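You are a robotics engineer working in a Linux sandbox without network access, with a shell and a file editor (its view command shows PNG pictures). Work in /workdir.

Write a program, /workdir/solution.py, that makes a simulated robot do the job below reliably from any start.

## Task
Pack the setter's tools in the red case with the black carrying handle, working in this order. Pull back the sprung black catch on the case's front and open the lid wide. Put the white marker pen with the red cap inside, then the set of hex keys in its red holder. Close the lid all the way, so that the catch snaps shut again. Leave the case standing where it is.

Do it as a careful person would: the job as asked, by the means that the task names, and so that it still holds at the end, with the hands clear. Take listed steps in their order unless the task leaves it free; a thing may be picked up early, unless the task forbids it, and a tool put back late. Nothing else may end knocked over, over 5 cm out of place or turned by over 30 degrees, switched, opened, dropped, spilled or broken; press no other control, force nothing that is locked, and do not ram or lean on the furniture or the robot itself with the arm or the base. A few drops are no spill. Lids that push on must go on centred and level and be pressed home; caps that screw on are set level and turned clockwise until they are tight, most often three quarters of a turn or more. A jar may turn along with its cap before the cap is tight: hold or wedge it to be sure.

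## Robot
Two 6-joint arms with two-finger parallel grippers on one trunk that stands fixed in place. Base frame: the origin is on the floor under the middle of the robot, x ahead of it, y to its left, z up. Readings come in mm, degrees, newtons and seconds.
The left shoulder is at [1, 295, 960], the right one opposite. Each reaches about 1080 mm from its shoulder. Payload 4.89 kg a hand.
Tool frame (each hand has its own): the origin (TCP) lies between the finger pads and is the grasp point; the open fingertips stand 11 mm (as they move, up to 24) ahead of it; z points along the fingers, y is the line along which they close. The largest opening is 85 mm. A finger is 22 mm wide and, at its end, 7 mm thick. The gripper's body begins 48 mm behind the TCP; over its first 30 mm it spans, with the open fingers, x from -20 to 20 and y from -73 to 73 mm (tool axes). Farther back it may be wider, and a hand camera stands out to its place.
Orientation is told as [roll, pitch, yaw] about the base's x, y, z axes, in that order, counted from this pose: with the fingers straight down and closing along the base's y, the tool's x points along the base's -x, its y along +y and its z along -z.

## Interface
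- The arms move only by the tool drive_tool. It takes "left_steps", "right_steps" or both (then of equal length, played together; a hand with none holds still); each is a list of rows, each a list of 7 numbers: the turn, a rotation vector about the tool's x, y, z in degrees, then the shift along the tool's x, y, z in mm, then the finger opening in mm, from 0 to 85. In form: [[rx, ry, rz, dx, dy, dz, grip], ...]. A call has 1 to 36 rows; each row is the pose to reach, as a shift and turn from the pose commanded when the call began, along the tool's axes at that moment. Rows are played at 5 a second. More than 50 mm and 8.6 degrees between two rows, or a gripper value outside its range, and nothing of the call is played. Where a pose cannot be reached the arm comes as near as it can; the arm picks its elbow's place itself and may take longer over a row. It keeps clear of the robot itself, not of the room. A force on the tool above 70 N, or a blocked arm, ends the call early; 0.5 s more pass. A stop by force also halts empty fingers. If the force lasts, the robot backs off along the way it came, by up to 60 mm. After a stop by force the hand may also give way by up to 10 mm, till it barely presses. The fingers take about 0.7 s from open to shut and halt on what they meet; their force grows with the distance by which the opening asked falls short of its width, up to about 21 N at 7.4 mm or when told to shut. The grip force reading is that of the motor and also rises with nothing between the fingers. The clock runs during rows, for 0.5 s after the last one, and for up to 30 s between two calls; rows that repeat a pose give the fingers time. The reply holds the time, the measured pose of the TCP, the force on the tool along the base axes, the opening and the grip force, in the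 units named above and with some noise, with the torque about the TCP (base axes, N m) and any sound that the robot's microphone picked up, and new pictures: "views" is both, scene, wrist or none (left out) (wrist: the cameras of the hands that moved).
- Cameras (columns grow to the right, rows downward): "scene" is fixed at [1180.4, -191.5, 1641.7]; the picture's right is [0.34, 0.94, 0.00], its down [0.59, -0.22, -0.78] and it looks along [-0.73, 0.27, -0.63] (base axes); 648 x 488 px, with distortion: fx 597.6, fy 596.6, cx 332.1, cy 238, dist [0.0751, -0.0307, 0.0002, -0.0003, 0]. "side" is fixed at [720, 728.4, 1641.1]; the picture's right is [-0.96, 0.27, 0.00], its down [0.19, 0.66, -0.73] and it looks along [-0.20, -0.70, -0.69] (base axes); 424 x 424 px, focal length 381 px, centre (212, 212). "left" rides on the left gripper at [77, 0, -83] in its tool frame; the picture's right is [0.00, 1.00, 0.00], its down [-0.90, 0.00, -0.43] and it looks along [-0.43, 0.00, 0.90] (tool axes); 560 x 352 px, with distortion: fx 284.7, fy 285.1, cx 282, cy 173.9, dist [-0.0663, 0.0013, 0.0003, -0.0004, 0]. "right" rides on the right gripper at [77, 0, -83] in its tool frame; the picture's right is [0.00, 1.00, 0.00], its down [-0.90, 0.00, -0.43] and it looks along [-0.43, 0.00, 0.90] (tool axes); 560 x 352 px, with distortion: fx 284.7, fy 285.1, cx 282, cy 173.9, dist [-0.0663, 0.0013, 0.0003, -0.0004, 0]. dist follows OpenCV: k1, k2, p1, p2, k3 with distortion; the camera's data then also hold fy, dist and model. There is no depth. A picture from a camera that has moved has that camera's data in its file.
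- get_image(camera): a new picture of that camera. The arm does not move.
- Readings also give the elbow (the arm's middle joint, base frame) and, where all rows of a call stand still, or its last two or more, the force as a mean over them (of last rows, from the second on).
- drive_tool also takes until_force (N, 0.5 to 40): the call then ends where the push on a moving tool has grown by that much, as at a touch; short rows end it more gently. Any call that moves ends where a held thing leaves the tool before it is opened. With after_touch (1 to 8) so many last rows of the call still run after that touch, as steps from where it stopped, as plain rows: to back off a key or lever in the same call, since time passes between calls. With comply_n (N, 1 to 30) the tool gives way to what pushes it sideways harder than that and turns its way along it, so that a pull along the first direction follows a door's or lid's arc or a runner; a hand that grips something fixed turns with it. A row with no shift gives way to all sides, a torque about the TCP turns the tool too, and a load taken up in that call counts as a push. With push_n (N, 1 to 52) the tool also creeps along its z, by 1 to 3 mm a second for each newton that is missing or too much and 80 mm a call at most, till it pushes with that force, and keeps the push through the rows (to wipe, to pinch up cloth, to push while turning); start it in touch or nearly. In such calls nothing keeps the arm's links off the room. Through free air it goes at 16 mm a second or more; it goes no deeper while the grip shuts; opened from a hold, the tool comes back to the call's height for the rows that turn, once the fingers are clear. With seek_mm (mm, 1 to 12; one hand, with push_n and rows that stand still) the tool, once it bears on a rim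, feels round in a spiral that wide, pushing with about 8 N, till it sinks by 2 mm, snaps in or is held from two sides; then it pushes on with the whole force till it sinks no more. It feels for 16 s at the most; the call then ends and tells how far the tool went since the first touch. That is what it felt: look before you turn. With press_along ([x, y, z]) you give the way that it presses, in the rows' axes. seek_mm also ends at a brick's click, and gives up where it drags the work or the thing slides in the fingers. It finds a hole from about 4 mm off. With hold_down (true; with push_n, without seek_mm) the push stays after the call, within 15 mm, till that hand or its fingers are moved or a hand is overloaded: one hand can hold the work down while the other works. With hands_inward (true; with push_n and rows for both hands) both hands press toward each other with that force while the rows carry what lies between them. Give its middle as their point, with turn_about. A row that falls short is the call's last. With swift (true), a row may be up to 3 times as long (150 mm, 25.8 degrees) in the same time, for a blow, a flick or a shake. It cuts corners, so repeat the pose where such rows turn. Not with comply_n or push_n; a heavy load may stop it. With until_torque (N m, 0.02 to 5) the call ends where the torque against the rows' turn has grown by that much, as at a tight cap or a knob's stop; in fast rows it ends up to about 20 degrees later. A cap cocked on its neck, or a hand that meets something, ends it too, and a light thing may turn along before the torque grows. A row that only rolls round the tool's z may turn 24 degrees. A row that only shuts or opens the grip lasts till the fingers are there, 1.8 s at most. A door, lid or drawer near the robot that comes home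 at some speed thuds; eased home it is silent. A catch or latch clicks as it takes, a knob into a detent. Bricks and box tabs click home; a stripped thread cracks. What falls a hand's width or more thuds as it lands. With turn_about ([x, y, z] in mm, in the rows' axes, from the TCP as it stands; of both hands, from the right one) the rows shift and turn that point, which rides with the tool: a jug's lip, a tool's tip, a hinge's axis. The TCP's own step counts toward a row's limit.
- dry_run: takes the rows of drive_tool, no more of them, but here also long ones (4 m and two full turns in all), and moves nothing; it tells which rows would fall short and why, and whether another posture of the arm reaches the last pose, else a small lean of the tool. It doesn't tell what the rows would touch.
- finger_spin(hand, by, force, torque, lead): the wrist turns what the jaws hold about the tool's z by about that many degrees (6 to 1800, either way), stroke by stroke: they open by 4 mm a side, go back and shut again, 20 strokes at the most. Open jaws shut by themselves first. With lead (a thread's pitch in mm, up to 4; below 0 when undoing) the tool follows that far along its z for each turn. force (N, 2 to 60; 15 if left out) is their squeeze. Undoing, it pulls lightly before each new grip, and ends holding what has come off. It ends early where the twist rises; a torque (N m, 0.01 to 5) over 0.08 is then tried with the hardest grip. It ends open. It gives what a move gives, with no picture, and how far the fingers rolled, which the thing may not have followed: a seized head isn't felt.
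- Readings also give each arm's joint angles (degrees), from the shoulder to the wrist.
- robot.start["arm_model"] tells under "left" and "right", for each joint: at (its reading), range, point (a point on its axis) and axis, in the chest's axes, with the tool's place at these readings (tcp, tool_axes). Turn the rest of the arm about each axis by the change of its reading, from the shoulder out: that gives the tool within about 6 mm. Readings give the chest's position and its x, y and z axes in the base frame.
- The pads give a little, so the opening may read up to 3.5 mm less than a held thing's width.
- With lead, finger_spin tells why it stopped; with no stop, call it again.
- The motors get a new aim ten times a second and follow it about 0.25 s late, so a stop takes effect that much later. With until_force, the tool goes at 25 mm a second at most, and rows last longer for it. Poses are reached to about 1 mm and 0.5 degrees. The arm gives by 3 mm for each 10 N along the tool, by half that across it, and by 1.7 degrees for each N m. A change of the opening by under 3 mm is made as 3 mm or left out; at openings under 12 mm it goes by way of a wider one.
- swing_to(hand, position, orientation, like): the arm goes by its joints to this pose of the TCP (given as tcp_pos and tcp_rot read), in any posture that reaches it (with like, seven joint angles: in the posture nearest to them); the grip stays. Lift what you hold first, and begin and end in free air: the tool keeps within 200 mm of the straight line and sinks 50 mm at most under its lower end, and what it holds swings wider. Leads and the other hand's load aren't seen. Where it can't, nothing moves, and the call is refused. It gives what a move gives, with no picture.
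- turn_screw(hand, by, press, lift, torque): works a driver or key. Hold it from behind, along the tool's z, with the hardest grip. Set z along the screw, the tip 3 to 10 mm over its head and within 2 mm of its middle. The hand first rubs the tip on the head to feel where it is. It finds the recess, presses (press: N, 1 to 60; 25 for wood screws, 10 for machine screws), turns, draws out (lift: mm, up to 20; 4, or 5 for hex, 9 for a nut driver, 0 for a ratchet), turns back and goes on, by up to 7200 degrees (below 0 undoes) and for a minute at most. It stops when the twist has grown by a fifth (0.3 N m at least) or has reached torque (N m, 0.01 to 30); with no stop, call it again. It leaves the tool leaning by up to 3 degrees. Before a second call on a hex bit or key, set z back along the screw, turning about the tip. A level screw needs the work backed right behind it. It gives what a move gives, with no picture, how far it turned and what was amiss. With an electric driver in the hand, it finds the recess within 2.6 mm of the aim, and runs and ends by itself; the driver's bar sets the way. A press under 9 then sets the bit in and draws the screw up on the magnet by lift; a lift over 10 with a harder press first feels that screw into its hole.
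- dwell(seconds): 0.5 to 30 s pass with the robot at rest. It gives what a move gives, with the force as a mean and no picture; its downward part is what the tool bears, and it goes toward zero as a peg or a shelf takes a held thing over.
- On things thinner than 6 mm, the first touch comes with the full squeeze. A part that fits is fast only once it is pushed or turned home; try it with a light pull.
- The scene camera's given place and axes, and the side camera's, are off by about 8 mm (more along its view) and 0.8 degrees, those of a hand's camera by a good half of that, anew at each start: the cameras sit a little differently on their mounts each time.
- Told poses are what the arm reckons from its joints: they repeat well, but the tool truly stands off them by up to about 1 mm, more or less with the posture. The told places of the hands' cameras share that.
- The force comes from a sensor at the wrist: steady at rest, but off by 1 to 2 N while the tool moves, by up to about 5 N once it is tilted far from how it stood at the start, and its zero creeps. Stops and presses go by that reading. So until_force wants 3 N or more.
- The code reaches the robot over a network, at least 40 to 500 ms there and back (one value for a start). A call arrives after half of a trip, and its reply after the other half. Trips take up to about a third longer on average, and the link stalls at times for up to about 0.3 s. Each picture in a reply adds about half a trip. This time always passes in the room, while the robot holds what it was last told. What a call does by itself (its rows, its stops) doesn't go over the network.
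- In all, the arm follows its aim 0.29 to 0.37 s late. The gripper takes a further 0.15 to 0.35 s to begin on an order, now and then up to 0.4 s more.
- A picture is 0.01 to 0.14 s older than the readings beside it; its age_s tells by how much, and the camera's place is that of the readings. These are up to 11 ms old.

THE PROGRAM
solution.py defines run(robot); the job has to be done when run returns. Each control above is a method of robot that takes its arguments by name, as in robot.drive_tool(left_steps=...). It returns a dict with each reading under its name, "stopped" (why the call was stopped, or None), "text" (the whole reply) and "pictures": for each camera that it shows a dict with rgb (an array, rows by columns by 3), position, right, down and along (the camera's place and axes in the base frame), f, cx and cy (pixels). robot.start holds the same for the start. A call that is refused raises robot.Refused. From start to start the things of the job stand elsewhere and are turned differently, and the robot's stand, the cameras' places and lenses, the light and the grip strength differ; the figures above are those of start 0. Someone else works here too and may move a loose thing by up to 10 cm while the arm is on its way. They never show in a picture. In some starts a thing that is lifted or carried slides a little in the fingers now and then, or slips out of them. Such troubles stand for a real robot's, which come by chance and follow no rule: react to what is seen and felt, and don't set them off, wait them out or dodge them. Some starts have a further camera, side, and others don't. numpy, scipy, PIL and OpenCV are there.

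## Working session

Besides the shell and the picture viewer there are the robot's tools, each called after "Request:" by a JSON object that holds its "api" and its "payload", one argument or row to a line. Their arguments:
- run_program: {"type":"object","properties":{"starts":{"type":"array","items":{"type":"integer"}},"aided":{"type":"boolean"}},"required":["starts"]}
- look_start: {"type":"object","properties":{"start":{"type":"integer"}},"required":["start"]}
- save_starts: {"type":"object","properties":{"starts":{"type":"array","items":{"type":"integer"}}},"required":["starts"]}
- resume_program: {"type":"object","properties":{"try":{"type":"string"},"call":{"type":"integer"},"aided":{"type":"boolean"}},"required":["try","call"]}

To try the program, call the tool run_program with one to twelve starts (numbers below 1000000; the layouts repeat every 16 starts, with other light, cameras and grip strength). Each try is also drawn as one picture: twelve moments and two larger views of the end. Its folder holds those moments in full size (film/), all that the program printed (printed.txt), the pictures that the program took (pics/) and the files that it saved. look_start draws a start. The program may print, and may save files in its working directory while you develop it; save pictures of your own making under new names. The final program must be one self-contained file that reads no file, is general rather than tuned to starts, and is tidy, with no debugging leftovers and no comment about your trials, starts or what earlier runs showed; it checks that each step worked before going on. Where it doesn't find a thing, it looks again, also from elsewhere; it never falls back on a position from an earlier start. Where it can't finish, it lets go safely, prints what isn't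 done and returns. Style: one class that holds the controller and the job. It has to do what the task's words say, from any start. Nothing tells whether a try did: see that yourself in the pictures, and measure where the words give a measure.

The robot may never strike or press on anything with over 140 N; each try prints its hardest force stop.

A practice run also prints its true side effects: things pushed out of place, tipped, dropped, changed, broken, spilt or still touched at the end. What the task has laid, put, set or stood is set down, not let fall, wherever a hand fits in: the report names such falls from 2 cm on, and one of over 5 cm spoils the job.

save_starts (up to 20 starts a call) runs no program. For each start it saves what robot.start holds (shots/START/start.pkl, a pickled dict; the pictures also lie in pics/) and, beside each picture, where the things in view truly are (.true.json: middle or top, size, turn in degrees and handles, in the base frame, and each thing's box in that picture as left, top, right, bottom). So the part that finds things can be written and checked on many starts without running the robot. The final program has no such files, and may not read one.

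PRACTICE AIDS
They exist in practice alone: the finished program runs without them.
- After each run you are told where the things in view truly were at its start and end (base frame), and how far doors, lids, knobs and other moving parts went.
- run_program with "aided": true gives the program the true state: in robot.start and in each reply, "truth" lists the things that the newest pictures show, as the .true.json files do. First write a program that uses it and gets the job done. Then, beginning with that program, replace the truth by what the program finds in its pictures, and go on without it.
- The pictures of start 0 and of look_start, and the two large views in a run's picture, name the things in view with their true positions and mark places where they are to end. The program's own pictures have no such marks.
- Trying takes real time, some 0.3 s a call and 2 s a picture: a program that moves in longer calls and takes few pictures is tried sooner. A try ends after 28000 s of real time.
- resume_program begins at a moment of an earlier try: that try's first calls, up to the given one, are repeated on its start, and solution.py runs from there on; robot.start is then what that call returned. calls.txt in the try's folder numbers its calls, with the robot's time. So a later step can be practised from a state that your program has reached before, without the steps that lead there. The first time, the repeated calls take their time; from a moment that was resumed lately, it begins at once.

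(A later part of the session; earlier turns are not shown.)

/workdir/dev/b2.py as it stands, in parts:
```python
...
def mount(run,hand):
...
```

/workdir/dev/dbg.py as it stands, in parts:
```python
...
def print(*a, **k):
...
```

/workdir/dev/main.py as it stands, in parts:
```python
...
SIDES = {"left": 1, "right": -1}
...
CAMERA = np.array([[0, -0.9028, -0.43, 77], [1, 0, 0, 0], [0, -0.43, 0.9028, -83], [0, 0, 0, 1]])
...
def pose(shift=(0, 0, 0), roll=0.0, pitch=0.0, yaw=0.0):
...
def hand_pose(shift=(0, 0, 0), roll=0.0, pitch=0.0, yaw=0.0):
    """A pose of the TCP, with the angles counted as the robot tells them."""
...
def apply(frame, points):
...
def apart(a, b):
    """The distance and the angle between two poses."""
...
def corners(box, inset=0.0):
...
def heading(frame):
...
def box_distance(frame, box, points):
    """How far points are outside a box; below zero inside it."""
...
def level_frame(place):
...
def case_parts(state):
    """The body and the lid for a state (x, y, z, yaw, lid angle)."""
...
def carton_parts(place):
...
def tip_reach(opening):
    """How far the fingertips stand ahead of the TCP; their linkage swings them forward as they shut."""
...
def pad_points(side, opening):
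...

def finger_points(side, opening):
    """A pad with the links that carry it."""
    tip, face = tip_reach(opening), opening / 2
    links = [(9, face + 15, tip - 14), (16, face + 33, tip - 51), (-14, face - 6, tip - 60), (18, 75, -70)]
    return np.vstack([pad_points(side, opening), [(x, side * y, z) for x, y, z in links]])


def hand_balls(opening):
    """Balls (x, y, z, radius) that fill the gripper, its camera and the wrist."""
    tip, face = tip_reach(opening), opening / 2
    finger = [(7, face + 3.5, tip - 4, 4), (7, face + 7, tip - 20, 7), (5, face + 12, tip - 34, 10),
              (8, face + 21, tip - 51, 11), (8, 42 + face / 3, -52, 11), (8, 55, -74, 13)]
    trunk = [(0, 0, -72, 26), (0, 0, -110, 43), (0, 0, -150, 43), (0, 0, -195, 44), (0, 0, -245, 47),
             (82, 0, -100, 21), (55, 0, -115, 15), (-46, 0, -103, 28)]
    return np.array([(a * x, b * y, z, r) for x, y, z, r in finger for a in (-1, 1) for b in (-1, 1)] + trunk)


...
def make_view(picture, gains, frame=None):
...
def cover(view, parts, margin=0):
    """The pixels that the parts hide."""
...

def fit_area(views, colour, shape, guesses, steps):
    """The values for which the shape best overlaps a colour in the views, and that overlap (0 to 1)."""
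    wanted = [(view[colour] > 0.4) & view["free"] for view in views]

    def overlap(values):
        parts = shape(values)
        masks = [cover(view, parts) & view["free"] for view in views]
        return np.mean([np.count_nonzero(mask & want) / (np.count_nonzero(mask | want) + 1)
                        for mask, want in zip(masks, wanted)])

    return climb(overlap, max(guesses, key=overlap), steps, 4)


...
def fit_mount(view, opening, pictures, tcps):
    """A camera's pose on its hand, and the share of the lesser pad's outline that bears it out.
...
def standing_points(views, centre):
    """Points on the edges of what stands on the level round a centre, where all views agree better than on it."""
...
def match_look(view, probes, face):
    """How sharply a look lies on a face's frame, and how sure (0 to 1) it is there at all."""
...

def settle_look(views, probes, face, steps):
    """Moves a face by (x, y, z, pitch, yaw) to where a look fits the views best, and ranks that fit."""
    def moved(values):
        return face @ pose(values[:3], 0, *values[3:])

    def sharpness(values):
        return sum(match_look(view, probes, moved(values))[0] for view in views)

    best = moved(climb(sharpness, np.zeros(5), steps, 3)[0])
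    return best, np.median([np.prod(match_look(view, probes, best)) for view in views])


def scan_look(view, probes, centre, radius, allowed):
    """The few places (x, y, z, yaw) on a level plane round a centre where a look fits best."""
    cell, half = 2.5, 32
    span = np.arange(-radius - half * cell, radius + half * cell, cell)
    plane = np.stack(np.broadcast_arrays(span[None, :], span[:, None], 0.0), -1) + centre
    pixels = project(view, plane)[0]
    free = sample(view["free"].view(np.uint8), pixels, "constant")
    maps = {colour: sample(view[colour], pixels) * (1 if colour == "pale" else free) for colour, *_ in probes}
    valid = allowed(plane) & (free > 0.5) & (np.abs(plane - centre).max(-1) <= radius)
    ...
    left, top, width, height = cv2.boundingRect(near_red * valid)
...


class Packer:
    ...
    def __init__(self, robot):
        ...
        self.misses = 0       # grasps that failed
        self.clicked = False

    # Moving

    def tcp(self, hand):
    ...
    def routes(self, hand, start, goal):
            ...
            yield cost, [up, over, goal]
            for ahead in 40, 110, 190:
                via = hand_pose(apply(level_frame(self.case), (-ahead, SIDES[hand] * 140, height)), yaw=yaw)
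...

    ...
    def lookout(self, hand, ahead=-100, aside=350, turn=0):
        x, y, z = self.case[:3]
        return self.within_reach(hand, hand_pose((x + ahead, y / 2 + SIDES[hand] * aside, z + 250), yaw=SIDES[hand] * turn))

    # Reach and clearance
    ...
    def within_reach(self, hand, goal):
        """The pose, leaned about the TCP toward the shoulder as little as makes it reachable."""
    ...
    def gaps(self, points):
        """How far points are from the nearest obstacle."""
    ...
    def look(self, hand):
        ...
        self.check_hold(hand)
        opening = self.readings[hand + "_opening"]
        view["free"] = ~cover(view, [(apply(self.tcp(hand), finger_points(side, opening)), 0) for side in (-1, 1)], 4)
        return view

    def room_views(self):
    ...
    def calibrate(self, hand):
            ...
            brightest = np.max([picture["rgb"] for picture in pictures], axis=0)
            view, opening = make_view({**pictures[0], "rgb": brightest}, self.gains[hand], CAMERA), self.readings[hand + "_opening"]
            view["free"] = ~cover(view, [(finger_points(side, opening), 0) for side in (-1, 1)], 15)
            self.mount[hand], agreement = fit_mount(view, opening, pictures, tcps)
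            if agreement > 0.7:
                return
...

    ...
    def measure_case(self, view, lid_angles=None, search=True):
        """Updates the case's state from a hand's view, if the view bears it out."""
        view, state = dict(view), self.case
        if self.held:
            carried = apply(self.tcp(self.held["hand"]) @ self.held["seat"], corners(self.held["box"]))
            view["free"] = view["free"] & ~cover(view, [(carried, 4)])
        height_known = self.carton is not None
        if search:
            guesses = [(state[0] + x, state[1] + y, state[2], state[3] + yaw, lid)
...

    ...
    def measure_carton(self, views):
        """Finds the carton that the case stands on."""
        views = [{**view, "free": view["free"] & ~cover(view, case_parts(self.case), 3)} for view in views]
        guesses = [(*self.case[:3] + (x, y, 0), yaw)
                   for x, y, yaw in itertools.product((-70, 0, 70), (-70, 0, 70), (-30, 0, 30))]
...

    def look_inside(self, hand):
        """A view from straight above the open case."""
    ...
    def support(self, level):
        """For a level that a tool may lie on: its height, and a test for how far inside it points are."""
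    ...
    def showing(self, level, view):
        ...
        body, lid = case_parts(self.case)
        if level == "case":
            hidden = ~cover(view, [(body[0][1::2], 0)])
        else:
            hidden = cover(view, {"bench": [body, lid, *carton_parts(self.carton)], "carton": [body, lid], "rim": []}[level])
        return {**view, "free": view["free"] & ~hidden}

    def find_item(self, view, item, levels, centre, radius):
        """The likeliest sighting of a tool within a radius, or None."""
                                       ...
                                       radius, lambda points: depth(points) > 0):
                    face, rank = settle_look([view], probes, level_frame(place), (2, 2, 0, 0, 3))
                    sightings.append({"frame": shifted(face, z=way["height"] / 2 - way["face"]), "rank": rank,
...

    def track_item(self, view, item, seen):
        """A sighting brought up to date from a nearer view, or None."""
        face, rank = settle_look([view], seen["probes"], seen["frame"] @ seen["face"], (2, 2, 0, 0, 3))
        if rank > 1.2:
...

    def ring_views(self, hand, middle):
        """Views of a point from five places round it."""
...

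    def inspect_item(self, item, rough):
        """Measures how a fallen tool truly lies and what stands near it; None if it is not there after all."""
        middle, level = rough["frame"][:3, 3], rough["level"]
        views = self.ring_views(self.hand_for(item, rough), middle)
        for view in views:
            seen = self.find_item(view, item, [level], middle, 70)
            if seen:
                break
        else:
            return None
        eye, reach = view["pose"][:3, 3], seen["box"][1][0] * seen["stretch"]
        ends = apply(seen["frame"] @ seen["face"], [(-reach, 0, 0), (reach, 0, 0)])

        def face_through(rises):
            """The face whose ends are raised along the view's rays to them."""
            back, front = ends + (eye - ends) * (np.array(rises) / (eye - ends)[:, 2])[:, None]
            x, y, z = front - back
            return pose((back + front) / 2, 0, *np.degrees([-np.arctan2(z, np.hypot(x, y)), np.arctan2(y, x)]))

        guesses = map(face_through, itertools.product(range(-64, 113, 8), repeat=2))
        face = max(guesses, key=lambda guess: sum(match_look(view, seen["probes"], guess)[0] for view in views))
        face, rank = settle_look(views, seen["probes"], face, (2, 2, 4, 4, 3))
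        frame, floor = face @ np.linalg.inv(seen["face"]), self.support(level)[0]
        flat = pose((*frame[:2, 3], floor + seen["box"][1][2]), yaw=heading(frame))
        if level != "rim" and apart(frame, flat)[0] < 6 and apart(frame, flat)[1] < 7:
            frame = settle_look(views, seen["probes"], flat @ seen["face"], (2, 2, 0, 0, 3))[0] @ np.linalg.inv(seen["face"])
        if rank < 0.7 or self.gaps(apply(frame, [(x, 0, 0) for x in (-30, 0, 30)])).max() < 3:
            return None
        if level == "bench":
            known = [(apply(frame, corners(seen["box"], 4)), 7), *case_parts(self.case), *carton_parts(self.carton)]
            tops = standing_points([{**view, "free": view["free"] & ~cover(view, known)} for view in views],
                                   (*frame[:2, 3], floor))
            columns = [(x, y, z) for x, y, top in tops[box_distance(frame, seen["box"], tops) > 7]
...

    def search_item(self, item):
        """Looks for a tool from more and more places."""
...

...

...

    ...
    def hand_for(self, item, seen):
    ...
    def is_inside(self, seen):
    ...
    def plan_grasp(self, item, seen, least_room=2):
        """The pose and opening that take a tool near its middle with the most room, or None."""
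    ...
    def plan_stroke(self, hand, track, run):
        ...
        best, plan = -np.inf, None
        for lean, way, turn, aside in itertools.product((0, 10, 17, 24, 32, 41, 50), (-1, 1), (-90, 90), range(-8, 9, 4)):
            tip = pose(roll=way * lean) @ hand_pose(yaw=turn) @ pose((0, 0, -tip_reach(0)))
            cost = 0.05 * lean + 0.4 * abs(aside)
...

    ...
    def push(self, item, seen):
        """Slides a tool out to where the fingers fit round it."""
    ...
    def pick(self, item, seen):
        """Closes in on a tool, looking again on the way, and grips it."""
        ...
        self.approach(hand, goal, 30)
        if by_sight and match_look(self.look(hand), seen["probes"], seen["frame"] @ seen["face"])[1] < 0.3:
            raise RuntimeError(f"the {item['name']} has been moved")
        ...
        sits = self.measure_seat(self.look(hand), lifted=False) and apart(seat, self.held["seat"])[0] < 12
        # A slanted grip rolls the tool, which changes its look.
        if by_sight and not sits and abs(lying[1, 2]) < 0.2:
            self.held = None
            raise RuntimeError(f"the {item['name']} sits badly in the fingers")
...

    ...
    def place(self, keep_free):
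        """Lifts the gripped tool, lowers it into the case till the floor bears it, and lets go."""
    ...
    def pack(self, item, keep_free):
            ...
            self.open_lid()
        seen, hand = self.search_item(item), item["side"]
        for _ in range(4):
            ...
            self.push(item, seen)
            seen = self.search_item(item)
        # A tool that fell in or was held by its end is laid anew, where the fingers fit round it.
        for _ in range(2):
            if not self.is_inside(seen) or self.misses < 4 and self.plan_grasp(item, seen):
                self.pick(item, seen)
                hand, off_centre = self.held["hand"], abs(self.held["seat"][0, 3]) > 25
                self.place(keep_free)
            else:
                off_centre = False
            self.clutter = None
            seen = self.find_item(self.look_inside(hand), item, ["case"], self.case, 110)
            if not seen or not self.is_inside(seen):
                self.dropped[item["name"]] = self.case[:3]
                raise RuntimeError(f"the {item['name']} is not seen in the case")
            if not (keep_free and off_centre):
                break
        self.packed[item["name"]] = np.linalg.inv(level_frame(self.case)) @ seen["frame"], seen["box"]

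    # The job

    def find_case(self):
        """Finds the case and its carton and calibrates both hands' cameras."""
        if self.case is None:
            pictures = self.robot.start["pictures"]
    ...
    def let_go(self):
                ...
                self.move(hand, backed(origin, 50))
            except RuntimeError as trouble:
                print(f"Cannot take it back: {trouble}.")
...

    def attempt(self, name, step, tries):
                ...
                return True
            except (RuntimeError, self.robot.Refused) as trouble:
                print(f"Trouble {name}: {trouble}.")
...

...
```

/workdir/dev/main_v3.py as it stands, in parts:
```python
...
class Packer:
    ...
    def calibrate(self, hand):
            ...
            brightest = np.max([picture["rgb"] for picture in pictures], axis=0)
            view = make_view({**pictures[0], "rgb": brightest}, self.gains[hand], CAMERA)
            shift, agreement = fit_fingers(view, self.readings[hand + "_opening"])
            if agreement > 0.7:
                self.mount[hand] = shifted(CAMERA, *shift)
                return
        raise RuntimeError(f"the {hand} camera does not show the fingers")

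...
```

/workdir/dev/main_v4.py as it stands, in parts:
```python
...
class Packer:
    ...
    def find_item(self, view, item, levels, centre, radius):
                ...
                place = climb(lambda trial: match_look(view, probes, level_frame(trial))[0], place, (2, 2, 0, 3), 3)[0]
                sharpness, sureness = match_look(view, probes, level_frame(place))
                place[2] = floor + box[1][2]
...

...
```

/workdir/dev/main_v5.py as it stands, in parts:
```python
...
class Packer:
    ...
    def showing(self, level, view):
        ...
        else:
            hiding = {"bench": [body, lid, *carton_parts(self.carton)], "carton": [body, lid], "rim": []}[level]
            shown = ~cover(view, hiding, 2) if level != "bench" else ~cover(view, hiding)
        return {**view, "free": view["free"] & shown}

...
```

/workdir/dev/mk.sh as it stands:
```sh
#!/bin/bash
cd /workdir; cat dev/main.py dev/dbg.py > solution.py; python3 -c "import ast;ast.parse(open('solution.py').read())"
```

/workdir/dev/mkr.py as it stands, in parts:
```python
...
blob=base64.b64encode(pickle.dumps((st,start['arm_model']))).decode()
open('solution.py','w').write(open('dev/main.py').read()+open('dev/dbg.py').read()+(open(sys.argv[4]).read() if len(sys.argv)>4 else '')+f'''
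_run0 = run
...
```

```bash
cd /workdir; python3 - <<'E'
s=open('dev/main.py').read()
def rep(a,b,n=1):
    global s
    assert s.count(a)==n,(a,s.count(a)); s=s.replace(a,b)
def between(a,b): return s[s.index(a):s.index(b)]
rep('for ahead in 40, 110, 190:','for ahead in 10, 60, 120, 190:')
rep(between('    def inspect_item(self','    def search_item(self'),'''    def inspect_item(self, item, rough):
        """Measures how a fallen tool truly lies and what stands near it; None if it is not there after all."""
        middle, level = rough["frame"][:3, 3], rough["level"]
        views = self.ring_views(self.hand_for(item, rough), middle)
        # Seen from one place, a tool that lies lower down can pass for one on the rim.
        for view in views if level == "rim" else ():
            lower = self.find_item(view, item, ["bench", "carton", "case"], middle, 150)
            if lower and lower["rank"] > 1.6:
                return self.inspect_item(item, lower)
        for view in views:
            seen = self.find_item(view, item, [level], middle, 70)
            if seen:
                break
        else:
            return None
        face, rank = raise_face(views, view, seen)
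        inward, floor = np.linalg.inv(seen["face"]), self.support(level)[0]
        frame = face @ inward
        flat = pose((*frame[:2, 3], floor + seen["box"][1][2]), yaw=heading(frame))
        if level != "rim" and np.less(apart(frame, flat), (6, 7)).all():
            frame = settle_look(views, seen["probes"], flat @ seen["face"])[0] @ inward
        if rank < 0.7 or self.gaps(apply(frame, [(x, 0, 0) for x in (-30, 0, 30)])).max() < 3:
            return None
        if level == "bench":
            known = [(apply(frame, corners(seen["box"], 4)), 7), *case_parts(self.case), *carton_parts(self.carton)]
            tops = standing_points([without(view, known) for view in views], (*frame[:2, 3], floor))
            columns = [(x, y, z) for x, y, top in tops[box_distance(frame, seen["box"], tops) > 7]
                       for z in np.arange(top, floor, -5)]
            self.clutter = KDTree(columns) if columns else None
        return {**seen, "frame": frame}

''')
rep('def settle_look(views, probes, face, steps):','def settle_look(views, probes, face, steps=(2, 2, 0, 0, 3)):')
rep('level_frame(place), (2, 2, 0, 0, 3))','level_frame(place))')
rep('seen["frame"] @ seen["face"], (2, 2, 0, 0, 3))','seen["frame"] @ seen["face"])')
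rep('''def scan_look(view''','''def raise_face(views, first, seen):
    """The face of a tool that was sighted in a first view, at the height and slope that suit all views; its rank."""
    eye, reach = first["pose"][:3, 3], seen["box"][1][0] * seen["stretch"]
    ends = apply(seen["frame"] @ seen["face"], [(-reach, 0, 0), (reach, 0, 0)])

    def face_through(rises):
        back, front = ends + (eye - ends) * (np.array(rises) / (eye - ends)[:, 2])[:, None]
        x, y, z = front - back
        return pose((back + front) / 2, 0, *np.degrees([-np.arctan2(z, np.hypot(x, y)), np.arctan2(y, x)]))

    guesses = map(face_through, itertools.product(range(-64, 113, 8), repeat=2))
    face = max(guesses, key=lambda guess: sum(match_look(view, seen["probes"], guess)[0] for view in views))
    return settle_look(views, seen["probes"], face, (2, 2, 4, 4, 3))


def scan_look(view''')
rep('''def fit_area(views''','''def without(view, parts, margin=0):
    """The view with the pixels that the parts hide left out."""
    return {**view, "free": view["free"] & ~cover(view, parts, margin)}


def fit_area(views''')
rep('''        opening = self.readings[hand + "_opening"]
        view["free"] = ~cover(view, [(apply(self.tcp(hand), finger_points(side, opening)), 0) for side in (-1, 1)], 4)
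        return view
''','''        return without(view, finger_parts(self.tcp(hand), self.readings[hand + "_opening"]), 4)
''')
rep(between('def finger_points(side','def hand_balls('),'''def finger_parts(tcp, opening):
    """The pads with the links that carry them."""
    tip, face = tip_reach(opening), opening / 2
    links = np.array([(9, face + 15, tip - 14), (16, face + 33, tip - 51), (-14, face - 6, tip - 60), (18, 75, -70)])
    return [(apply(tcp, np.vstack([pad_points(side, opening), links * (1, side, 1)])), 0.0) for side in (-1, 1)]


''')
rep('''            view, opening = make_view({**pictures[0], "rgb": brightest}, self.gains[hand], CAMERA), self.readings[hand + "_opening"]
            view["free"] = ~cover(view, [(finger_points(side, opening), 0) for side in (-1, 1)], 15)
            self.mount[hand], agreement = fit_mount(view, opening, pictures, tcps)
''','''            view = make_view({**pictures[0], "rgb": brightest}, self.gains[hand], CAMERA)
            opening = self.readings[hand + "_opening"]
            self.mount[hand], agreement = fit_mount(without(view, finger_parts(np.eye(4), opening), 15),
                                                    opening, pictures, tcps)
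''')
rep('''        view, state = dict(view), self.case
        if self.held:
            carried = apply(self.tcp(self.held["hand"]) @ self.held["seat"], corners(self.held["box"]))
            view["free"] = view["free"] & ~cover(view, [(carried, 4)])
        height_known = self.carton is not None
''','''        state, height_known = self.case, self.carton is not None
        if self.held:
            carried = apply(self.tcp(self.held["hand"]) @ self.held["seat"], corners(self.held["box"]))
            view = without(view, [(carried, 4)])
''')
rep('''        views = [{**view, "free": view["free"] & ~cover(view, case_parts(self.case), 3)} for view in views]
''','''        views = [without(view, case_parts(self.case), 3) for view in views]
''')
rep(between('        if level == "case":\n            hidden','    def find_item(self'),'''        if level == "case":
            return {**view, "free": view["free"] & cover(view, [(body[0][1::2], 0)])}
        return without(view, {"bench": [body, lid, *carton_parts(self.carton)], "carton": [body, lid], "rim": []}[level])

''')
rep('''        return without(view, {"bench": [body, lid, *carton_parts(self.carton)], "carton": [body, lid], "rim": []}[level])
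''','''        hiding = {"bench": [body, lid, *carton_parts(self.carton)], "carton": [body, lid], "rim": []}
        return without(view, hiding[level])
''')
rep('''        return self.within_reach(hand, hand_pose((x + ahead, y / 2 + SIDES[hand] * aside, z + 250), yaw=SIDES[hand] * turn))
''','''        goal = hand_pose((x + ahead, y / 2 + SIDES[hand] * aside, z + 250), yaw=SIDES[hand] * turn)
        return self.within_reach(hand, goal)
''')
rep('''        # A slanted grip rolls the tool, which changes its look.
        if by_sight and not sits and abs(lying[1, 2]) < 0.2:
''','''        # A tool that is gripped at a slant or by its end cannot be seen well.
        if by_sight and not sits and abs(lying[1, 2]) < 0.2 and abs(lying[0, 3]) < 20:
''')
rep(between('        seen, hand = self.search_item(item), item["side"]','    # The job'),'''        seen = self.search_item(item)
        for _ in range(4):
            if self.is_inside(seen) or self.plan_grasp(item, seen):
                break
            self.push(item, seen)
            seen = self.search_item(item)
        # A tool that fell in or was held by its end is laid anew, where the fingers fit round it.
        for _ in range(2):
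            if self.is_inside(seen) and (self.misses > 3 or not self.plan_grasp(item, seen)):
                break
            self.pick(item, seen)
            hand, off_centre = self.held["hand"], abs(self.held["seat"][0, 3]) > 25
            self.place(keep_free)
            self.clutter = None
            seen = self.find_item(self.look_inside(hand), item, ["case"], self.case, 110)
            if not seen or not self.is_inside(seen):
                self.dropped[item["name"]] = self.case[:3]
                raise RuntimeError(f"the {item['name']} is not seen in the case")
            if not (keep_free and off_centre):
                break
        self.packed[item["name"]] = np.linalg.inv(level_frame(self.case)) @ seen["frame"], seen["box"]

''')
rep('''        self.clicked = False

    # Moving''','''        self.clicked = False
        self.faults = RuntimeError, ValueError, cv2.error, robot.Refused

    # Moving''')
rep('except RuntimeError as trouble:','except self.faults as trouble:',2)
rep('except (RuntimeError, self.robot.Refused) as trouble:','except self.faults as trouble:')
rep('''        for lean, way, turn, aside in itertools.product((0, 10, 17, 24, 32, 41, 50), (-1, 1), (-90, 90), range(-8, 9, 4)):
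''','''        leans, asides = (0, 10, 17, 24, 32, 41, 50), range(-8, 9, 4)
        for lean, way, turn, aside in itertools.product(leans, (-1, 1), (-90, 90), asides):
''')
open('dev/main.py','w').write(s)
E
awk 'length>120{print FILENAME": "FNR": "length}' dev/main.py; grep -n "finger_points" dev/*.py | grep -v main_v; python3 -m pyflakes dev/main.py 2>&1 | head; python3 -c "
import numpy as np
from scipy.spatial import KDTree
p=np.zeros((0,3)); print(p[KDTree(p).query_ball_point(p,6,return_length=True)>6].shape)"
```

```text
dev/ov.py:8:    v["free"] = ~cover(v, [(apply(e['tcp'], finger_points(side, e['op'])), 0) for side in (-1, 1)], 4)
python3.13: No module named pyflakes
(0, 3)
```

```bash
cd /workdir; sed -i 's|    v\["free"\] = ~cover(v, \[(apply(e\[.tcp.\], finger_points(side, e\[.op.\])), 0) for side in (-1, 1)\], 4)|    v = without(v, finger_parts(e["tcp"], e["op"]), 4)|' dev/ov.py; sed -n 5,10p dev/ov.py; python3 dev/t10.py 031_start227:24 030_start219:187 2>&1 | tail -7; cp dev/main.py solution.py; cp dev/main.py dev/main_v8.py
```

```text
def load(run): return pickle.load(open(f'runs/{run}/log.pkl','rb'))
def mkview(e):
    v=make_view(e['pic'],e['gains'],e['tcp']@e['mount'])
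    v = without(v, finger_parts(e["tcp"], e["op"]), 4)
    if e['held']: v["free"] &= ~cover(v, [(apply(e['tcp']@e['held']['seat'],corners(e['held']['box'])), 4)])
    return v
031_start227:24 [652.2 114.2 829.3] 0.7499999999999951
 grasp None 0.5
 push ([array([734. , 129.3, 849.2]), array([608. , 127.7, 849.2])], array([ 0. , 24. , 90.7]), array([5.7, 5.7])) 12.4
030_start219:187 [ 559.9 -169.4  833.1] -179.24316751316618
 grasp None 0.5
 push ([array([ 627.1, -181.6,  847.5]), array([ 581.1, -182.2,  847.5])], array([ -0. , -32. ,  90.8]), array([9. , 9.7])) 0.7
```

Request:
{"api": "run_program", "payload": {
  "starts": [1000,1001,1002,1003,1004,1005,1006,1007,1008,1009,1010,1011]
}}

```text
start 1000: the program ran to its end; ended at 250 s after 100 calls; force stops 0; side effects: none; picture: runs/033_start1000/film.png
truly, at the start (base frame, mm): tip case lid middle [640.0, -76.0, 1026.0], turned to -0.0 degrees (shut 0.0, open 100.0); marker pen middle [628.0, 213.0, 829.0], turned 129.0 degrees; welding tip case middle [642.0, -76.0, 983.0], turned -113.0 degrees; hex key set middle [686.0, -442.0, 834.0], turned 136.0 degrees; tip case catch middle [569.0, -45.0, 1003.0], turned to -0.0 degrees (shut 0.0, open 40.0)
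truly, at the end (base frame, mm): tip case lid middle [639.0, -73.0, 1026.0], turned to -0.0 degrees (shut 0.0, open 100.0); marker pen middle [649.0, -45.0, 963.0], turned -154.0 degrees; welding tip case middle [640.0, -74.0, 983.0], turned -114.0 degrees; hex key set middle [629.0, -112.0, 968.0], turned -153.0 degrees; tip case catch middle [567.0, -42.0, 1003.0], turned to -0.0 degrees (shut 0.0, open 40.0); round table power switch middle [831.0, 252.0, 872.0], turned to 0.0 degrees (shut 0.0, open 90.0)
truly, parts that move: tip case lid turns from 0 (shut) to 100 (open) degrees: -0 at the start, -0 to 100 on the way, -0 at the end; tip case catch turns from 0 (shut) to 40 (open) degrees: -0 at the start, -0 to 37.6 on the way, -0 at the end; round table power switch turns from 0 (shut) to 90 (open) degrees: 0 at the start, 0 to 0 on the way, 0 at the end; round table index button slides from 0 (shut) to 4 (open) mm: -0 at the start, -0 to -0 on the way, -0 at the end; gauge plunger slides from 0 (shut) to 70 (open) mm: 0 at the start, 0 to 0 on the way, 0 at the end; scale power button slides from 0 (shut) to 4 (open) mm: -0 at the start, -0 to -0 on the way, -0 at the end; first press button slides from 0 (shut) to 4 (open) mm: -0 at the start, -0 to -0 on the way, -0 at the end; reset button slides from 0 (shut) to 4 (open) mm: -0 at the start, -0 to -0 on the way, -0 at the end
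Done: both tools are in the case and its catch is shut.

start 1001: the program ran to its end; ended at 233 s after 100 calls; force stops 0; side effects: none; picture: runs/033_start1001/film.png
truly, at the start (base frame, mm): tip case lid middle [693.0, 56.0, 1026.0], turned to -0.0 degrees (shut 0.0, open 100.0); marker pen middle [683.0, 409.0, 829.0], turned -167.0 degrees; welding tip case middle [695.0, 56.0, 983.0], turned -93.0 degrees; hex key set middle [625.0, -536.0, 834.0], turned -63.0 degrees; tip case catch middle [615.0, 60.0, 1003.0], turned to -0.0 degrees (shut 0.0, open 40.0)
truly, at the end (base frame, mm): tip case lid middle [690.0, 57.0, 1026.0], turned to -0.0 degrees (shut 0.0, open 100.0); marker pen middle [690.0, 76.0, 963.0], turned -133.0 degrees; welding tip case middle [692.0, 57.0, 983.0], turned -93.0 degrees; hex key set middle [698.0, 10.0, 968.0], turned 47.0 degrees; tip case catch middle [612.0, 61.0, 1003.0], turned to -0.0 degrees (shut 0.0, open 40.0); round table power switch middle [831.0, 302.0, 872.0], turned to 0.0 degrees (shut 0.0, open 90.0); round table index button middle [831.0, 241.0, 865.0], slid to -0.0 (shut 0.0, open 4.0)
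truly, parts that move: tip case lid turns from 0 (shut) to 100 (open) degrees: -0 at the start, -0 to 100 on the way, -0 at the end; tip case catch turns from 0 (shut) to 40 (open) degrees: -0 at the start, -0 to 38.7 on the way, -0 at the end; round table power switch turns from 0 (shut) to 90 (open) degrees: 0 at the start, 0 to 0 on the way, 0 at the end; round table index button slides from 0 (shut) to 4 (open) mm: -0 at the start, -0 to -0 on the way, -0 at the end; gauge plunger slides from 0 (shut) to 70 (open) mm: 0 at the start, 0 to 0 on the way, 0 at the end; small round table turns from 0 (shut) to 360 (open) degrees: -0 at the start, -0 to -0 on the way, -0 at the end; reset button slides from 0 (shut) to 4 (open) mm: -0 at the start, -0 to -0 on the way, -0 at the end; first press button slides from 0 (shut) to 4 (open) mm: -0 at the start, -0 to -0 on the way, -0 at the end
Done: both tools are in the case and its catch is shut.

start 1002: the program ran to its end; ended at 3295 s after 1058 calls; force stops 0; side effects: paint marker on the floor; picture: runs/033_start1002/film.png
truly, at the start (base frame, mm): tip case lid middle [612.0, 26.0, 1026.0], turned to -0.0 degrees (shut 0.0, open 100.0); marker pen middle [598.0, 374.0, 829.0], turned -56.0 degrees; welding tip case middle [614.0, 26.0, 983.0], turned -106.0 degrees; hex key set middle [554.0, -430.0, 834.0], turned 114.0 degrees; tip case catch middle [537.0, 47.0, 1003.0], turned to -0.0 degrees (shut 0.0, open 40.0)
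truly, at the end (base frame, mm): tip case lid middle [708.0, -1.0, 1084.0], turned to 100.0 degrees (shut 0.0, open 100.0); marker pen middle [-349.0, 203.0, 9.0], turned -5.0 degrees; welding tip case middle [613.0, 26.0, 983.0], turned -105.0 degrees; hex key set middle [554.0, -430.0, 834.0], turned 114.0 degrees; tip case catch middle [700.0, 2.0, 1165.0], turned to -0.0 degrees (shut 0.0, open 40.0); taped carton middle [650.0, 0.0, 885.0], turned -90.0 degrees
truly, parts that move: tip case lid turns from 0 (shut) to 100 (open) degrees: -0 at the start, -0 to 100 on the way, 100 at the end; tip case catch turns from 0 (shut) to 40 (open) degrees: -0 at the start, -0 to 29.5 on the way, -0 at the end; round table power switch turns from 0 (shut) to 90 (open) degrees: 0 at the start, 0 to 0 on the way, 0 at the end; round table index button slides from 0 (shut) to 4 (open) mm: -0 at the start, -0 to -0 on the way, -0 at the end; gauge plunger slides from 0 (shut) to 70 (open) mm: 0 at the start, 0 to 0 on the way, 0 at the end; small round table turns from 0 (shut) to 360 (open) degrees: -0 at the start, -0 to -0 on the way, -0 at the end; scale power button slides from 0 (shut) to 4 (open) mm: -0 at the start, -0 to -0 on the way, -0 at the end; arbor press ram slides from 0 (shut) to 42 (open) mm: 0 at the start, 0 to 0 on the way, 0 at the end
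Trouble packing the marker pen: the marker pen slipped out of the fingers.
Trouble packing the marker pen: the marker pen is no longer where it was.
Trouble packing the marker pen: the marker pen slipped out of the fingers.
Trouble packing the marker pen: the marker pen slipped out of the fingers.
Trouble packing the marker pen: the marker pen is nowhere to be seen.
Trouble packing the marker pen: the marker pen is nowhere to be seen.
Trouble packing the marker pen: the marker pen is nowhere to be seen.
Trouble packing the marker pen: the marker pen is nowhere to be seen.
Trouble packing the marker pen: there is no room to take the marker pen.
Trouble packing the marker pen: the marker pen is nowhere to be seen.
Trouble packing the marker pen: the marker pen is nowhere to be seen.
Trouble packing the marker pen: there is no room to take the marker pen.
Trouble packing the marker pen: the marker pen is nowhere to be seen.
Trouble packing the marker pen: the marker pen is nowhere to be seen.
Trouble packing the marker pen: the marker pen is nowhere to be seen.
Trouble packing the marker pen: there is no room to take the marker pen.
Not done: packing the marker pen, packing the hex key set, closing the lid, clearing the hands.

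start 1003: the program ran to its end; ended at 365 s after 151 calls; force stops 0; side effects: none; picture: runs/033_start1003/film.png
truly, at the start (base frame, mm): tip case lid middle [646.0, 49.0, 1026.0], turned to -0.0 degrees (shut 0.0, open 100.0); marker pen middle [660.0, 256.0, 829.0], turned 144.0 degrees; welding tip case middle [647.0, 48.0, 983.0], turned -132.0 degrees; hex key set middle [674.0, -362.0, 834.0], turned -175.0 degrees; tip case catch middle [587.0, 102.0, 1003.0], turned to -0.0 degrees (shut 0.0, open 40.0); taped carton middle [650.0, 0.0, 885.0], turned -90.0 degrees
truly, at the end (base frame, mm): tip case lid middle [644.0, 52.0, 1026.0], turned to -0.0 degrees (shut 0.0, open 100.0); marker pen middle [666.0, 79.0, 962.0], turned -171.0 degrees; welding tip case middle [645.0, 51.0, 983.0], turned -132.0 degrees; hex key set middle [625.0, 17.0, 968.0], turned 8.0 degrees; tip case catch middle [585.0, 104.0, 1003.0], turned to -0.0 degrees (shut 0.0, open 40.0); round table power switch middle [781.0, 302.0, 872.0], turned to 0.0 degrees (shut 0.0, open 90.0); round table index button middle [781.0, 241.0, 865.0], slid to -0.0 (shut 0.0, open 4.0)
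truly, parts that move: tip case lid turns from 0 (shut) to 100 (open) degrees: -0 at the start, -0 to 100 on the way, -0 at the end; tip case catch turns from 0 (shut) to 40 (open) degrees: -0 at the start, -0 to 36.1 on the way, -0 at the end; round table power switch turns from 0 (shut) to 90 (open) degrees: 0 at the start, 0 to 0 on the way, 0 at the end; round table index button slides from 0 (shut) to 4 (open) mm: -0 at the start, -0 to -0 on the way, -0 at the end; gauge plunger slides from 0 (shut) to 70 (open) mm: 0 at the start, 0 to 0 on the way, 0 at the end; small round table turns from 0 (shut) to 360 (open) degrees: -0 at the start, -0 to -0 on the way, -0 at the end; first press button slides from 0 (shut) to 4 (open) mm: -0 at the start, -0 to -0 on the way, -0 at the end; reset button slides from 0 (shut) to 4 (open) mm: -0 at the start, -0 to -0 on the way, -0 at the end
Trouble packing the marker pen: the marker pen has been moved.
Trouble packing the hex key set: the hex key set slipped out of the fingers.
Done: both tools are in the case and its catch is shut.

start 1004: the program ran to its end; ended at 750 s after 334 calls; force stops 0; side effects: none; picture: runs/033_start1004/film.png
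truly, at the start (base frame, mm): tip case lid middle [756.0, 115.0, 1026.0], turned to -0.0 degrees (shut 0.0, open 100.0); marker pen middle [754.0, 296.0, 829.0], turned 5.0 degrees; welding tip case middle [758.0, 115.0, 983.0], turned -65.0 degrees; hex key set middle [701.0, -263.0, 834.0], turned -60.0 degrees
truly, at the end (base frame, mm): tip case lid middle [754.0, 113.0, 1026.0], turned to -0.0 degrees (shut 0.0, open 100.0); marker pen middle [738.0, 142.0, 964.0], turned -24.0 degrees; welding tip case middle [755.0, 113.0, 983.0], turned -64.0 degrees; hex key set middle [767.0, 68.0, 972.0], turned -14.0 degrees; tip case catch middle [683.0, 79.0, 1003.0], turned to -0.0 degrees (shut 0.0, open 40.0); round table power switch middle [881.0, 402.0, 872.0], turned to 0.0 degrees (shut 0.0, open 90.0); round table index button middle [881.0, 341.0, 865.0], slid to -0.0 (shut 0.0, open 4.0); bare studded flange middle [885.0, -315.0, 837.0], turned -98.0 degrees
truly, parts that move: tip case lid turns from 0 (shut) to 100 (open) degrees: -0 at the start, -0 to 100 on the way, -0 at the end; tip case catch turns from 0 (shut) to 40 (open) degrees: -0 at the start, -0 to 38 on the way, -0 at the end; round table power switch turns from 0 (shut) to 90 (open) degrees: 0 at the start, 0 to 0 on the way, 0 at the end; round table index button slides from 0 (shut) to 4 (open) mm: -0 at the start, -0 to -0 on the way, -0 at the end; gauge plunger slides from 0 (shut) to 70 (open) mm: 0 at the start, 0 to 0 on the way, 0 at the end; first press button slides from 0 (shut) to 4 (open) mm: -0 at the start, -0 to -0 on the way, -0 at the end; reset button slides from 0 (shut) to 4 (open) mm: -0 at the start, -0 to -0 on the way, -0 at the end; arbor press ram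 slides from 0 (shut) to 42 (open) mm: 0 at the start, 0 to 0 on the way, 0 at the end
Trouble packing the marker pen: the marker pen slipped out of the fingers.
Trouble packing the marker pen: the marker pen slipped out of the fingers.
Trouble packing the marker pen: the marker pen slipped out of the fingers.
Trouble packing the marker pen: the marker pen slipped out of the fingers.
Trouble packing the marker pen: the marker pen slipped out of the fingers.
Trouble packing the hex key set: the hex key set slipped out of the fingers.
Trouble packing the hex key set: the hex key set slipped out of the fingers.
Trouble packing the hex key set: the hex key set slipped out of the fingers.
Done: both tools are in the case and its catch is shut.

start 1005: the program ran to its end; ended at 466 s after 210 calls; force stops 0; side effects: none; picture: runs/033_start1005/film.png
truly, at the start (base frame, mm): tip case lid middle [693.0, 16.0, 1026.0], turned to -0.0 degrees (shut 0.0, open 100.0); marker pen middle [697.0, 403.0, 829.0], turned 12.0 degrees; welding tip case middle [695.0, 16.0, 983.0], turned -72.0 degrees; hex key set middle [725.0, -407.0, 834.0], turned -109.0 degrees; tip case catch middle [619.0, -9.0, 1003.0], turned to -0.0 degrees (shut 0.0, open 40.0)
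truly, at the end (base frame, mm): tip case lid middle [690.0, 17.0, 1026.0], turned to -0.0 degrees (shut 0.0, open 100.0); marker pen middle [682.0, 48.0, 962.0], turned -32.0 degrees; welding tip case middle [692.0, 17.0, 983.0], turned -72.0 degrees; hex key set middle [687.0, -15.0, 968.0], turned 138.0 degrees; tip case catch middle [616.0, -7.0, 1003.0], turned to -0.0 degrees (shut 0.0, open 40.0); round table power switch middle [831.0, 302.0, 872.0], turned to 0.0 degrees (shut 0.0, open 90.0); round table index button middle [831.0, 241.0, 865.0], slid to -0.0 (shut 0.0, open 4.0)
truly, parts that move: tip case lid turns from 0 (shut) to 100 (open) degrees: -0 at the start, -0 to 100 on the way, -0 at the end; tip case catch turns from 0 (shut) to 40 (open) degrees: -0 at the start, -0 to 38.2 on the way, -0 at the end; round table power switch turns from 0 (shut) to 90 (open) degrees: 0 at the start, 0 to 0 on the way, 0 at the end; round table index button slides from 0 (shut) to 4 (open) mm: -0 at the start, -0 to -0 on the way, -0 at the end; gauge plunger slides from 0 (shut) to 70 (open) mm: 0 at the start, 0 to 0 on the way, 0 at the end; small round table turns from 0 (shut) to 360 (open) degrees: -0 at the start, -0 to -0 on the way, -0 at the end; first press button slides from 0 (shut) to 4 (open) mm: -0 at the start, -0 to -0 on the way, -0 at the end; reset button slides from 0 (shut) to 4 (open) mm: -0 at the start, -0 to -0 on the way, -0 at the end
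Trouble packing the marker pen: the marker pen slipped out of the fingers.
Trouble packing the marker pen: the marker pen slipped out of the fingers.
Trouble packing the hex key set: the hex key set slipped out of the fingers.
Trouble packing the hex key set: the fingers met something on their way down.
Done: both tools are in the case and its catch is shut.

start 1006: the program ran to its end; ended at 506 s after 196 calls; force stops 0; side effects: none; picture: runs/033_start1006/film.png
truly, at the start (base frame, mm): tip case lid middle [669.0, 50.0, 1026.0], turned to -0.0 degrees (shut 0.0, open 100.0); marker pen middle [623.0, 458.0, 829.0], turned 103.0 degrees; welding tip case middle [671.0, 51.0, 983.0], turned -60.0 degrees; hex key set middle [576.0, -373.0, 834.0], turned -41.0 degrees; tip case catch middle [602.0, 11.0, 1003.0], turned to -0.0 degrees (shut 0.0, open 40.0); taped carton middle [700.0, 50.0, 885.0], turned -90.0 degrees
truly, at the end (base frame, mm): tip case lid middle [666.0, 48.0, 1026.0], turned to -0.0 degrees (shut 0.0, open 100.0); marker pen middle [651.0, 77.0, 962.0], turned -21.0 degrees; welding tip case middle [668.0, 49.0, 983.0], turned -61.0 degrees; hex key set middle [683.0, 6.0, 968.0], turned -11.0 degrees; tip case catch middle [598.0, 10.0, 1003.0], turned to -0.0 degrees (shut 0.0, open 40.0); round table power switch middle [831.0, 352.0, 872.0], turned to 0.0 degrees (shut 0.0, open 90.0); round table index button middle [831.0, 291.0, 865.0], slid to -0.0 (shut 0.0, open 4.0)
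truly, parts that move: tip case lid turns from 0 (shut) to 100 (open) degrees: -0 at the start, -0 to 100 on the way, -0 at the end; tip case catch turns from 0 (shut) to 40 (open) degrees: -0 at the start, -0 to 38.9 on the way, -0 at the end; round table power switch turns from 0 (shut) to 90 (open) degrees: 0 at the start, 0 to 0 on the way, 0 at the end; round table index button slides from 0 (shut) to 4 (open) mm: -0 at the start, -0 to -0 on the way, -0 at the end; gauge plunger slides from 0 (shut) to 70 (open) mm: 0 at the start, 0 to 0 on the way, 0 at the end; small round table turns from 0 (shut) to 360 (open) degrees: -0 at the start, -0 to -0 on the way, -0 at the end; upper bench drawer slides from 0 (shut) to 360 (open) mm: 0 at the start, 0 to 0 on the way, 0 at the end; first press button slides from 0 (shut) to 4 (open) mm: -0 at the start, -0 to -0 on the way, -0 at the end
Trouble packing the marker pen: the marker pen slipped out of the fingers.
Trouble packing the marker pen: the marker pen slipped out of the fingers.
Done: both tools are in the case and its catch is shut.

start 1007: the program ran to its end; ended at 275 s after 122 calls; force stops 0; side effects: none; picture: runs/033_start1007/film.png
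truly, at the start (base frame, mm): tip case lid middle [546.0, 24.0, 1026.0], turned to -0.0 degrees (shut 0.0, open 100.0); marker pen middle [536.0, 374.0, 829.0], turned 145.0 degrees; welding tip case middle [548.0, 24.0, 983.0], turned -114.0 degrees; hex key set middle [551.0, -235.0, 834.0], turned -153.0 degrees; tip case catch middle [475.0, 55.0, 1003.0], turned to -0.0 degrees (shut 0.0, open 40.0); taped carton middle [600.0, 0.0, 885.0], turned -90.0 degrees
truly, at the end (base frame, mm): tip case lid middle [543.0, 25.0, 1026.0], turned to -0.0 degrees (shut 0.0, open 100.0); marker pen middle [554.0, 53.0, 963.0], turned -153.0 degrees; welding tip case middle [544.0, 24.0, 983.0], turned -113.0 degrees; hex key set middle [528.0, -19.0, 968.0], turned -153.0 degrees; tip case catch middle [471.0, 56.0, 1003.0], turned to -0.0 degrees (shut 0.0, open 40.0); round table power switch middle [731.0, 302.0, 872.0], turned to 0.0 degrees (shut 0.0, open 90.0)
truly, parts that move: tip case lid turns from 0 (shut) to 100 (open) degrees: -0 at the start, -0 to 100 on the way, -0 at the end; tip case catch turns from 0 (shut) to 40 (open) degrees: -0 at the start, -0 to 38.2 on the way, -0 at the end; round table power switch turns from 0 (shut) to 90 (open) degrees: 0 at the start, 0 to 0 on the way, 0 at the end; round table index button slides from 0 (shut) to 4 (open) mm: -0 at the start, -0 to -0 on the way, -0 at the end; gauge plunger slides from 0 (shut) to 70 (open) mm: 0 at the start, 0 to 0 on the way, 0 at the end; small round table turns from 0 (shut) to 360 (open) degrees: -0 at the start, -0 to -0 on the way, -0 at the end; upper bench drawer slides from 0 (shut) to 360 (open) mm: 0 at the start, 0 to 0 on the way, 0 at the end; first press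 button slides from 0 (shut) to 4 (open) mm: -0 at the start, -0 to -0 on the way, -0 at the end
Trouble packing the hex key set: the hex key set is no longer where it was.
Done: both tools are in the case and its catch is shut.

start 1008: the program ran to its end; ended at 227 s after 100 calls; force stops 0; side effects: none; picture: runs/033_start1008/film.png
truly, at the start (base frame, mm): tip case lid middle [632.0, 13.0, 1026.0], turned to -0.0 degrees (shut 0.0, open 100.0); marker pen middle [669.0, 386.0, 829.0], turned -164.0 degrees; welding tip case middle [633.0, 12.0, 983.0], turned -128.0 degrees; hex key set middle [469.0, -300.0, 834.0], turned -154.0 degrees; tip case catch middle [570.0, 61.0, 1003.0], turned to -0.0 degrees (shut 0.0, open 40.0); taped carton middle [650.0, 0.0, 885.0], turned -90.0 degrees
truly, at the end (base frame, mm): tip case lid middle [629.0, 15.0, 1026.0], turned to -0.0 degrees (shut 0.0, open 100.0); marker pen middle [646.0, 41.0, 963.0], turned -167.0 degrees; welding tip case middle [630.0, 14.0, 983.0], turned -127.0 degrees; hex key set middle [604.0, -26.0, 968.0], turned -167.0 degrees; tip case catch middle [567.0, 63.0, 1003.0], turned to -0.0 degrees (shut 0.0, open 40.0); round table power switch middle [781.0, 302.0, 872.0], turned to 0.0 degrees (shut 0.0, open 90.0); round table index button middle [781.0, 241.0, 865.0], slid to -0.0 (shut 0.0, open 4.0)
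truly, parts that move: tip case lid turns from 0 (shut) to 100 (open) degrees: -0 at the start, -0 to 100 on the way, -0 at the end; tip case catch turns from 0 (shut) to 40 (open) degrees: -0 at the start, -0 to 39.3 on the way, -0 at the end; round table power switch turns from 0 (shut) to 90 (open) degrees: 0 at the start, 0 to 0 on the way, 0 at the end; round table index button slides from 0 (shut) to 4 (open) mm: -0 at the start, -0 to -0 on the way, -0 at the end; gauge plunger slides from 0 (shut) to 70 (open) mm: 0 at the start, 0 to 0 on the way, 0 at the end; small round table turns from 0 (shut) to 360 (open) degrees: -0 at the start, -0 to -0 on the way, -0 at the end; upper bench drawer slides from 0 (shut) to 360 (open) mm: 0 at the start, 0 to 0 on the way, 0 at the end; lower bench drawer slides from 0 (shut) to 360 (open) mm: 0 at the start, 0 to 0 on the way, 0 at the end
Done: both tools are in the case and its catch is shut.

start 1009: the program ran to its end; ended at 489 s after 208 calls; force stops 0; side effects: none; picture: runs/033_start1009/film.png
truly, at the start (base frame, mm): tip case lid middle [694.0, 53.0, 1026.0], turned to -0.0 degrees (shut 0.0, open 100.0); marker pen middle [695.0, 254.0, 829.0], turned 26.0 degrees; welding tip case middle [696.0, 53.0, 983.0], turned -98.0 degrees; hex key set middle [662.0, -542.0, 834.0], turned 63.0 degrees; tip case catch middle [617.0, 64.0, 1003.0], turned to -0.0 degrees (shut 0.0, open 40.0)
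truly, at the end (base frame, mm): tip case lid middle [691.0, 56.0, 1026.0], turned to -0.0 degrees (shut 0.0, open 100.0); marker pen middle [695.0, 80.0, 962.0], turned 41.0 degrees; welding tip case middle [693.0, 56.0, 983.0], turned -99.0 degrees; hex key set middle [693.0, 7.0, 968.0], turned 41.0 degrees; tip case catch middle [614.0, 68.0, 1003.0], turned to -0.0 degrees (shut 0.0, open 40.0); round table power switch middle [831.0, 302.0, 872.0], turned to 0.0 degrees (shut 0.0, open 90.0); round table index button middle [831.0, 241.0, 865.0], slid to -0.0 (shut 0.0, open 4.0)
truly, parts that move: tip case lid turns from 0 (shut) to 100 (open) degrees: -0 at the start, -0 to 100 on the way, -0 at the end; tip case catch turns from 0 (shut) to 40 (open) degrees: -0 at the start, -0 to 38.1 on the way, -0 at the end; round table power switch turns from 0 (shut) to 90 (open) degrees: 0 at the start, 0 to 0 on the way, 0 at the end; round table index button slides from 0 (shut) to 4 (open) mm: -0 at the start, -0 to -0 on the way, -0 at the end; gauge plunger slides from 0 (shut) to 70 (open) mm: 0 at the start, 0 to 0 on the way, 0 at the end; scale power button slides from 0 (shut) to 4 (open) mm: -0 at the start, -0 to -0 on the way, -0 at the end; reset button slides from 0 (shut) to 4 (open) mm: -0 at the start, -0 to -0 on the way, -0 at the end; first press button slides from 0 (shut) to 4 (open) mm: -0 at the start, -0 to -0 on the way, -0 at the end
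Trouble packing the marker pen: the marker pen slipped out of the fingers.
Trouble packing the hex key set: the hex key set has been moved.
Trouble packing the hex key set: the hex key set slipped out of the fingers.
Trouble packing the hex key set: the hex key set slipped out of the fingers.
Done: both tools are in the case and its catch is shut.

start 1010: the program ran to its end; ended at 222 s after 100 calls; force stops 0; side effects: none; picture: runs/033_start1010/film.png
truly, at the start (base frame, mm): tip case lid middle [673.0, 59.0, 1026.0], turned to -0.0 degrees (shut 0.0, open 100.0); marker pen middle [677.0, 383.0, 829.0], turned -67.0 degrees; welding tip case middle [675.0, 59.0, 983.0], turned -104.0 degrees; hex key set middle [463.0, -341.0, 834.0], turned 66.0 degrees; tip case catch middle [597.0, 78.0, 1003.0], turned to -0.0 degrees (shut 0.0, open 40.0)
truly, at the end (base frame, mm): tip case lid middle [669.0, 59.0, 1026.0], turned to -0.0 degrees (shut 0.0, open 100.0); marker pen middle [676.0, 83.0, 963.0], turned 36.0 degrees; welding tip case middle [671.0, 58.0, 983.0], turned -104.0 degrees; hex key set middle [662.0, 11.0, 968.0], turned 36.0 degrees; tip case catch middle [593.0, 78.0, 1003.0], turned to -0.0 degrees (shut 0.0, open 40.0); round table power switch middle [781.0, 302.0, 872.0], turned to 0.0 degrees (shut 0.0, open 90.0); round table index button middle [781.0, 241.0, 865.0], slid to -0.0 (shut 0.0, open 4.0); bare studded flange middle [785.0, -415.0, 837.0], turned -98.0 degrees
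truly, parts that move: tip case lid turns from 0 (shut) to 100 (open) degrees: -0 at the start, -0 to 100 on the way, -0 at the end; tip case catch turns from 0 (shut) to 40 (open) degrees: -0 at the start, -0 to 38.9 on the way, -0 at the end; round table power switch turns from 0 (shut) to 90 (open) degrees: 0 at the start, 0 to 0 on the way, 0 at the end; round table index button slides from 0 (shut) to 4 (open) mm: -0 at the start, -0 to -0 on the way, -0 at the end; gauge plunger slides from 0 (shut) to 70 (open) mm: 0 at the start, 0 to 0 on the way, 0 at the end; small round table turns from 0 (shut) to 360 (open) degrees: -0 at the start, -0 to -0 on the way, -0 at the end; scale power button slides from 0 (shut) to 4 (open) mm: -0 at the start, -0 to -0 on the way, -0 at the end; upper bench drawer slides from 0 (shut) to 360 (open) mm: 0 at the start, 0 to 0 on the way, 0 at the end
Done: both tools are in the case and its catch is shut.

start 1011: the program ran to its end; ended at 222 s after 100 calls; force stops 0; side effects: none; picture: runs/033_start1011/film.png
truly, at the start (base frame, mm): tip case lid middle [644.0, -96.0, 1026.0], turned to -0.0 degrees (shut 0.0, open 100.0); marker pen middle [652.0, 298.0, 829.0], turned 86.0 degrees; welding tip case middle [646.0, -96.0, 983.0], turned -112.0 degrees; hex key set middle [475.0, -264.0, 834.0], turned -6.0 degrees; tip case catch middle [572.0, -67.0, 1003.0], turned to -0.0 degrees (shut 0.0, open 40.0)
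truly, at the end (base frame, mm): tip case lid middle [643.0, -95.0, 1026.0], turned to -0.0 degrees (shut 0.0, open 100.0); marker pen middle [655.0, -68.0, 963.0], turned 29.0 degrees; welding tip case middle [644.0, -95.0, 983.0], turned -111.0 degrees; hex key set middle [634.0, -137.0, 968.0], turned 29.0 degrees; tip case catch middle [570.0, -66.0, 1003.0], turned to -0.0 degrees (shut 0.0, open 40.0); round table power switch middle [781.0, 252.0, 872.0], turned to 0.0 degrees (shut 0.0, open 90.0); round table index button middle [781.0, 191.0, 865.0], slid to -0.0 (shut 0.0, open 4.0)
truly, parts that move: tip case lid turns from 0 (shut) to 100 (open) degrees: -0 at the start, -0 to 100 on the way, -0 at the end; tip case catch turns from 0 (shut) to 40 (open) degrees: -0 at the start, -0 to 36.1 on the way, -0 at the end; round table power switch turns from 0 (shut) to 90 (open) degrees: 0 at the start, 0 to 0 on the way, 0 at the end; round table index button slides from 0 (shut) to 4 (open) mm: -0 at the start, -0 to -0 on the way, -0 at the end; gauge plunger slides from 0 (shut) to 70 (open) mm: 0 at the start, 0 to 0 on the way, 0 at the end; upper bench drawer slides from 0 (shut) to 360 (open) mm: 0 at the start, 0 to 0 on the way, 0 at the end; lower bench drawer slides from 0 (shut) to 360 (open) mm: 0 at the start, 0 to 0 on the way, 0 at the end; arbor press ram slides from 0 (shut) to 42 (open) mm: 0 at the start, 0 to 0 on the way, 0 at the end
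Done: both tools are in the case and its catch is shut.
```

```bash
cd /workdir; bash dev/mk.sh; grep -n -i "left the tool" runs/033_start1002/calls.txt | cut -c1-200 | head; head -3 runs/033_start1002/calls.txt | cut -c1-250
```

```text
1 2.6 s drive_tool
2 3.8 s drive_tool
3 7.0 s drive_tool
```

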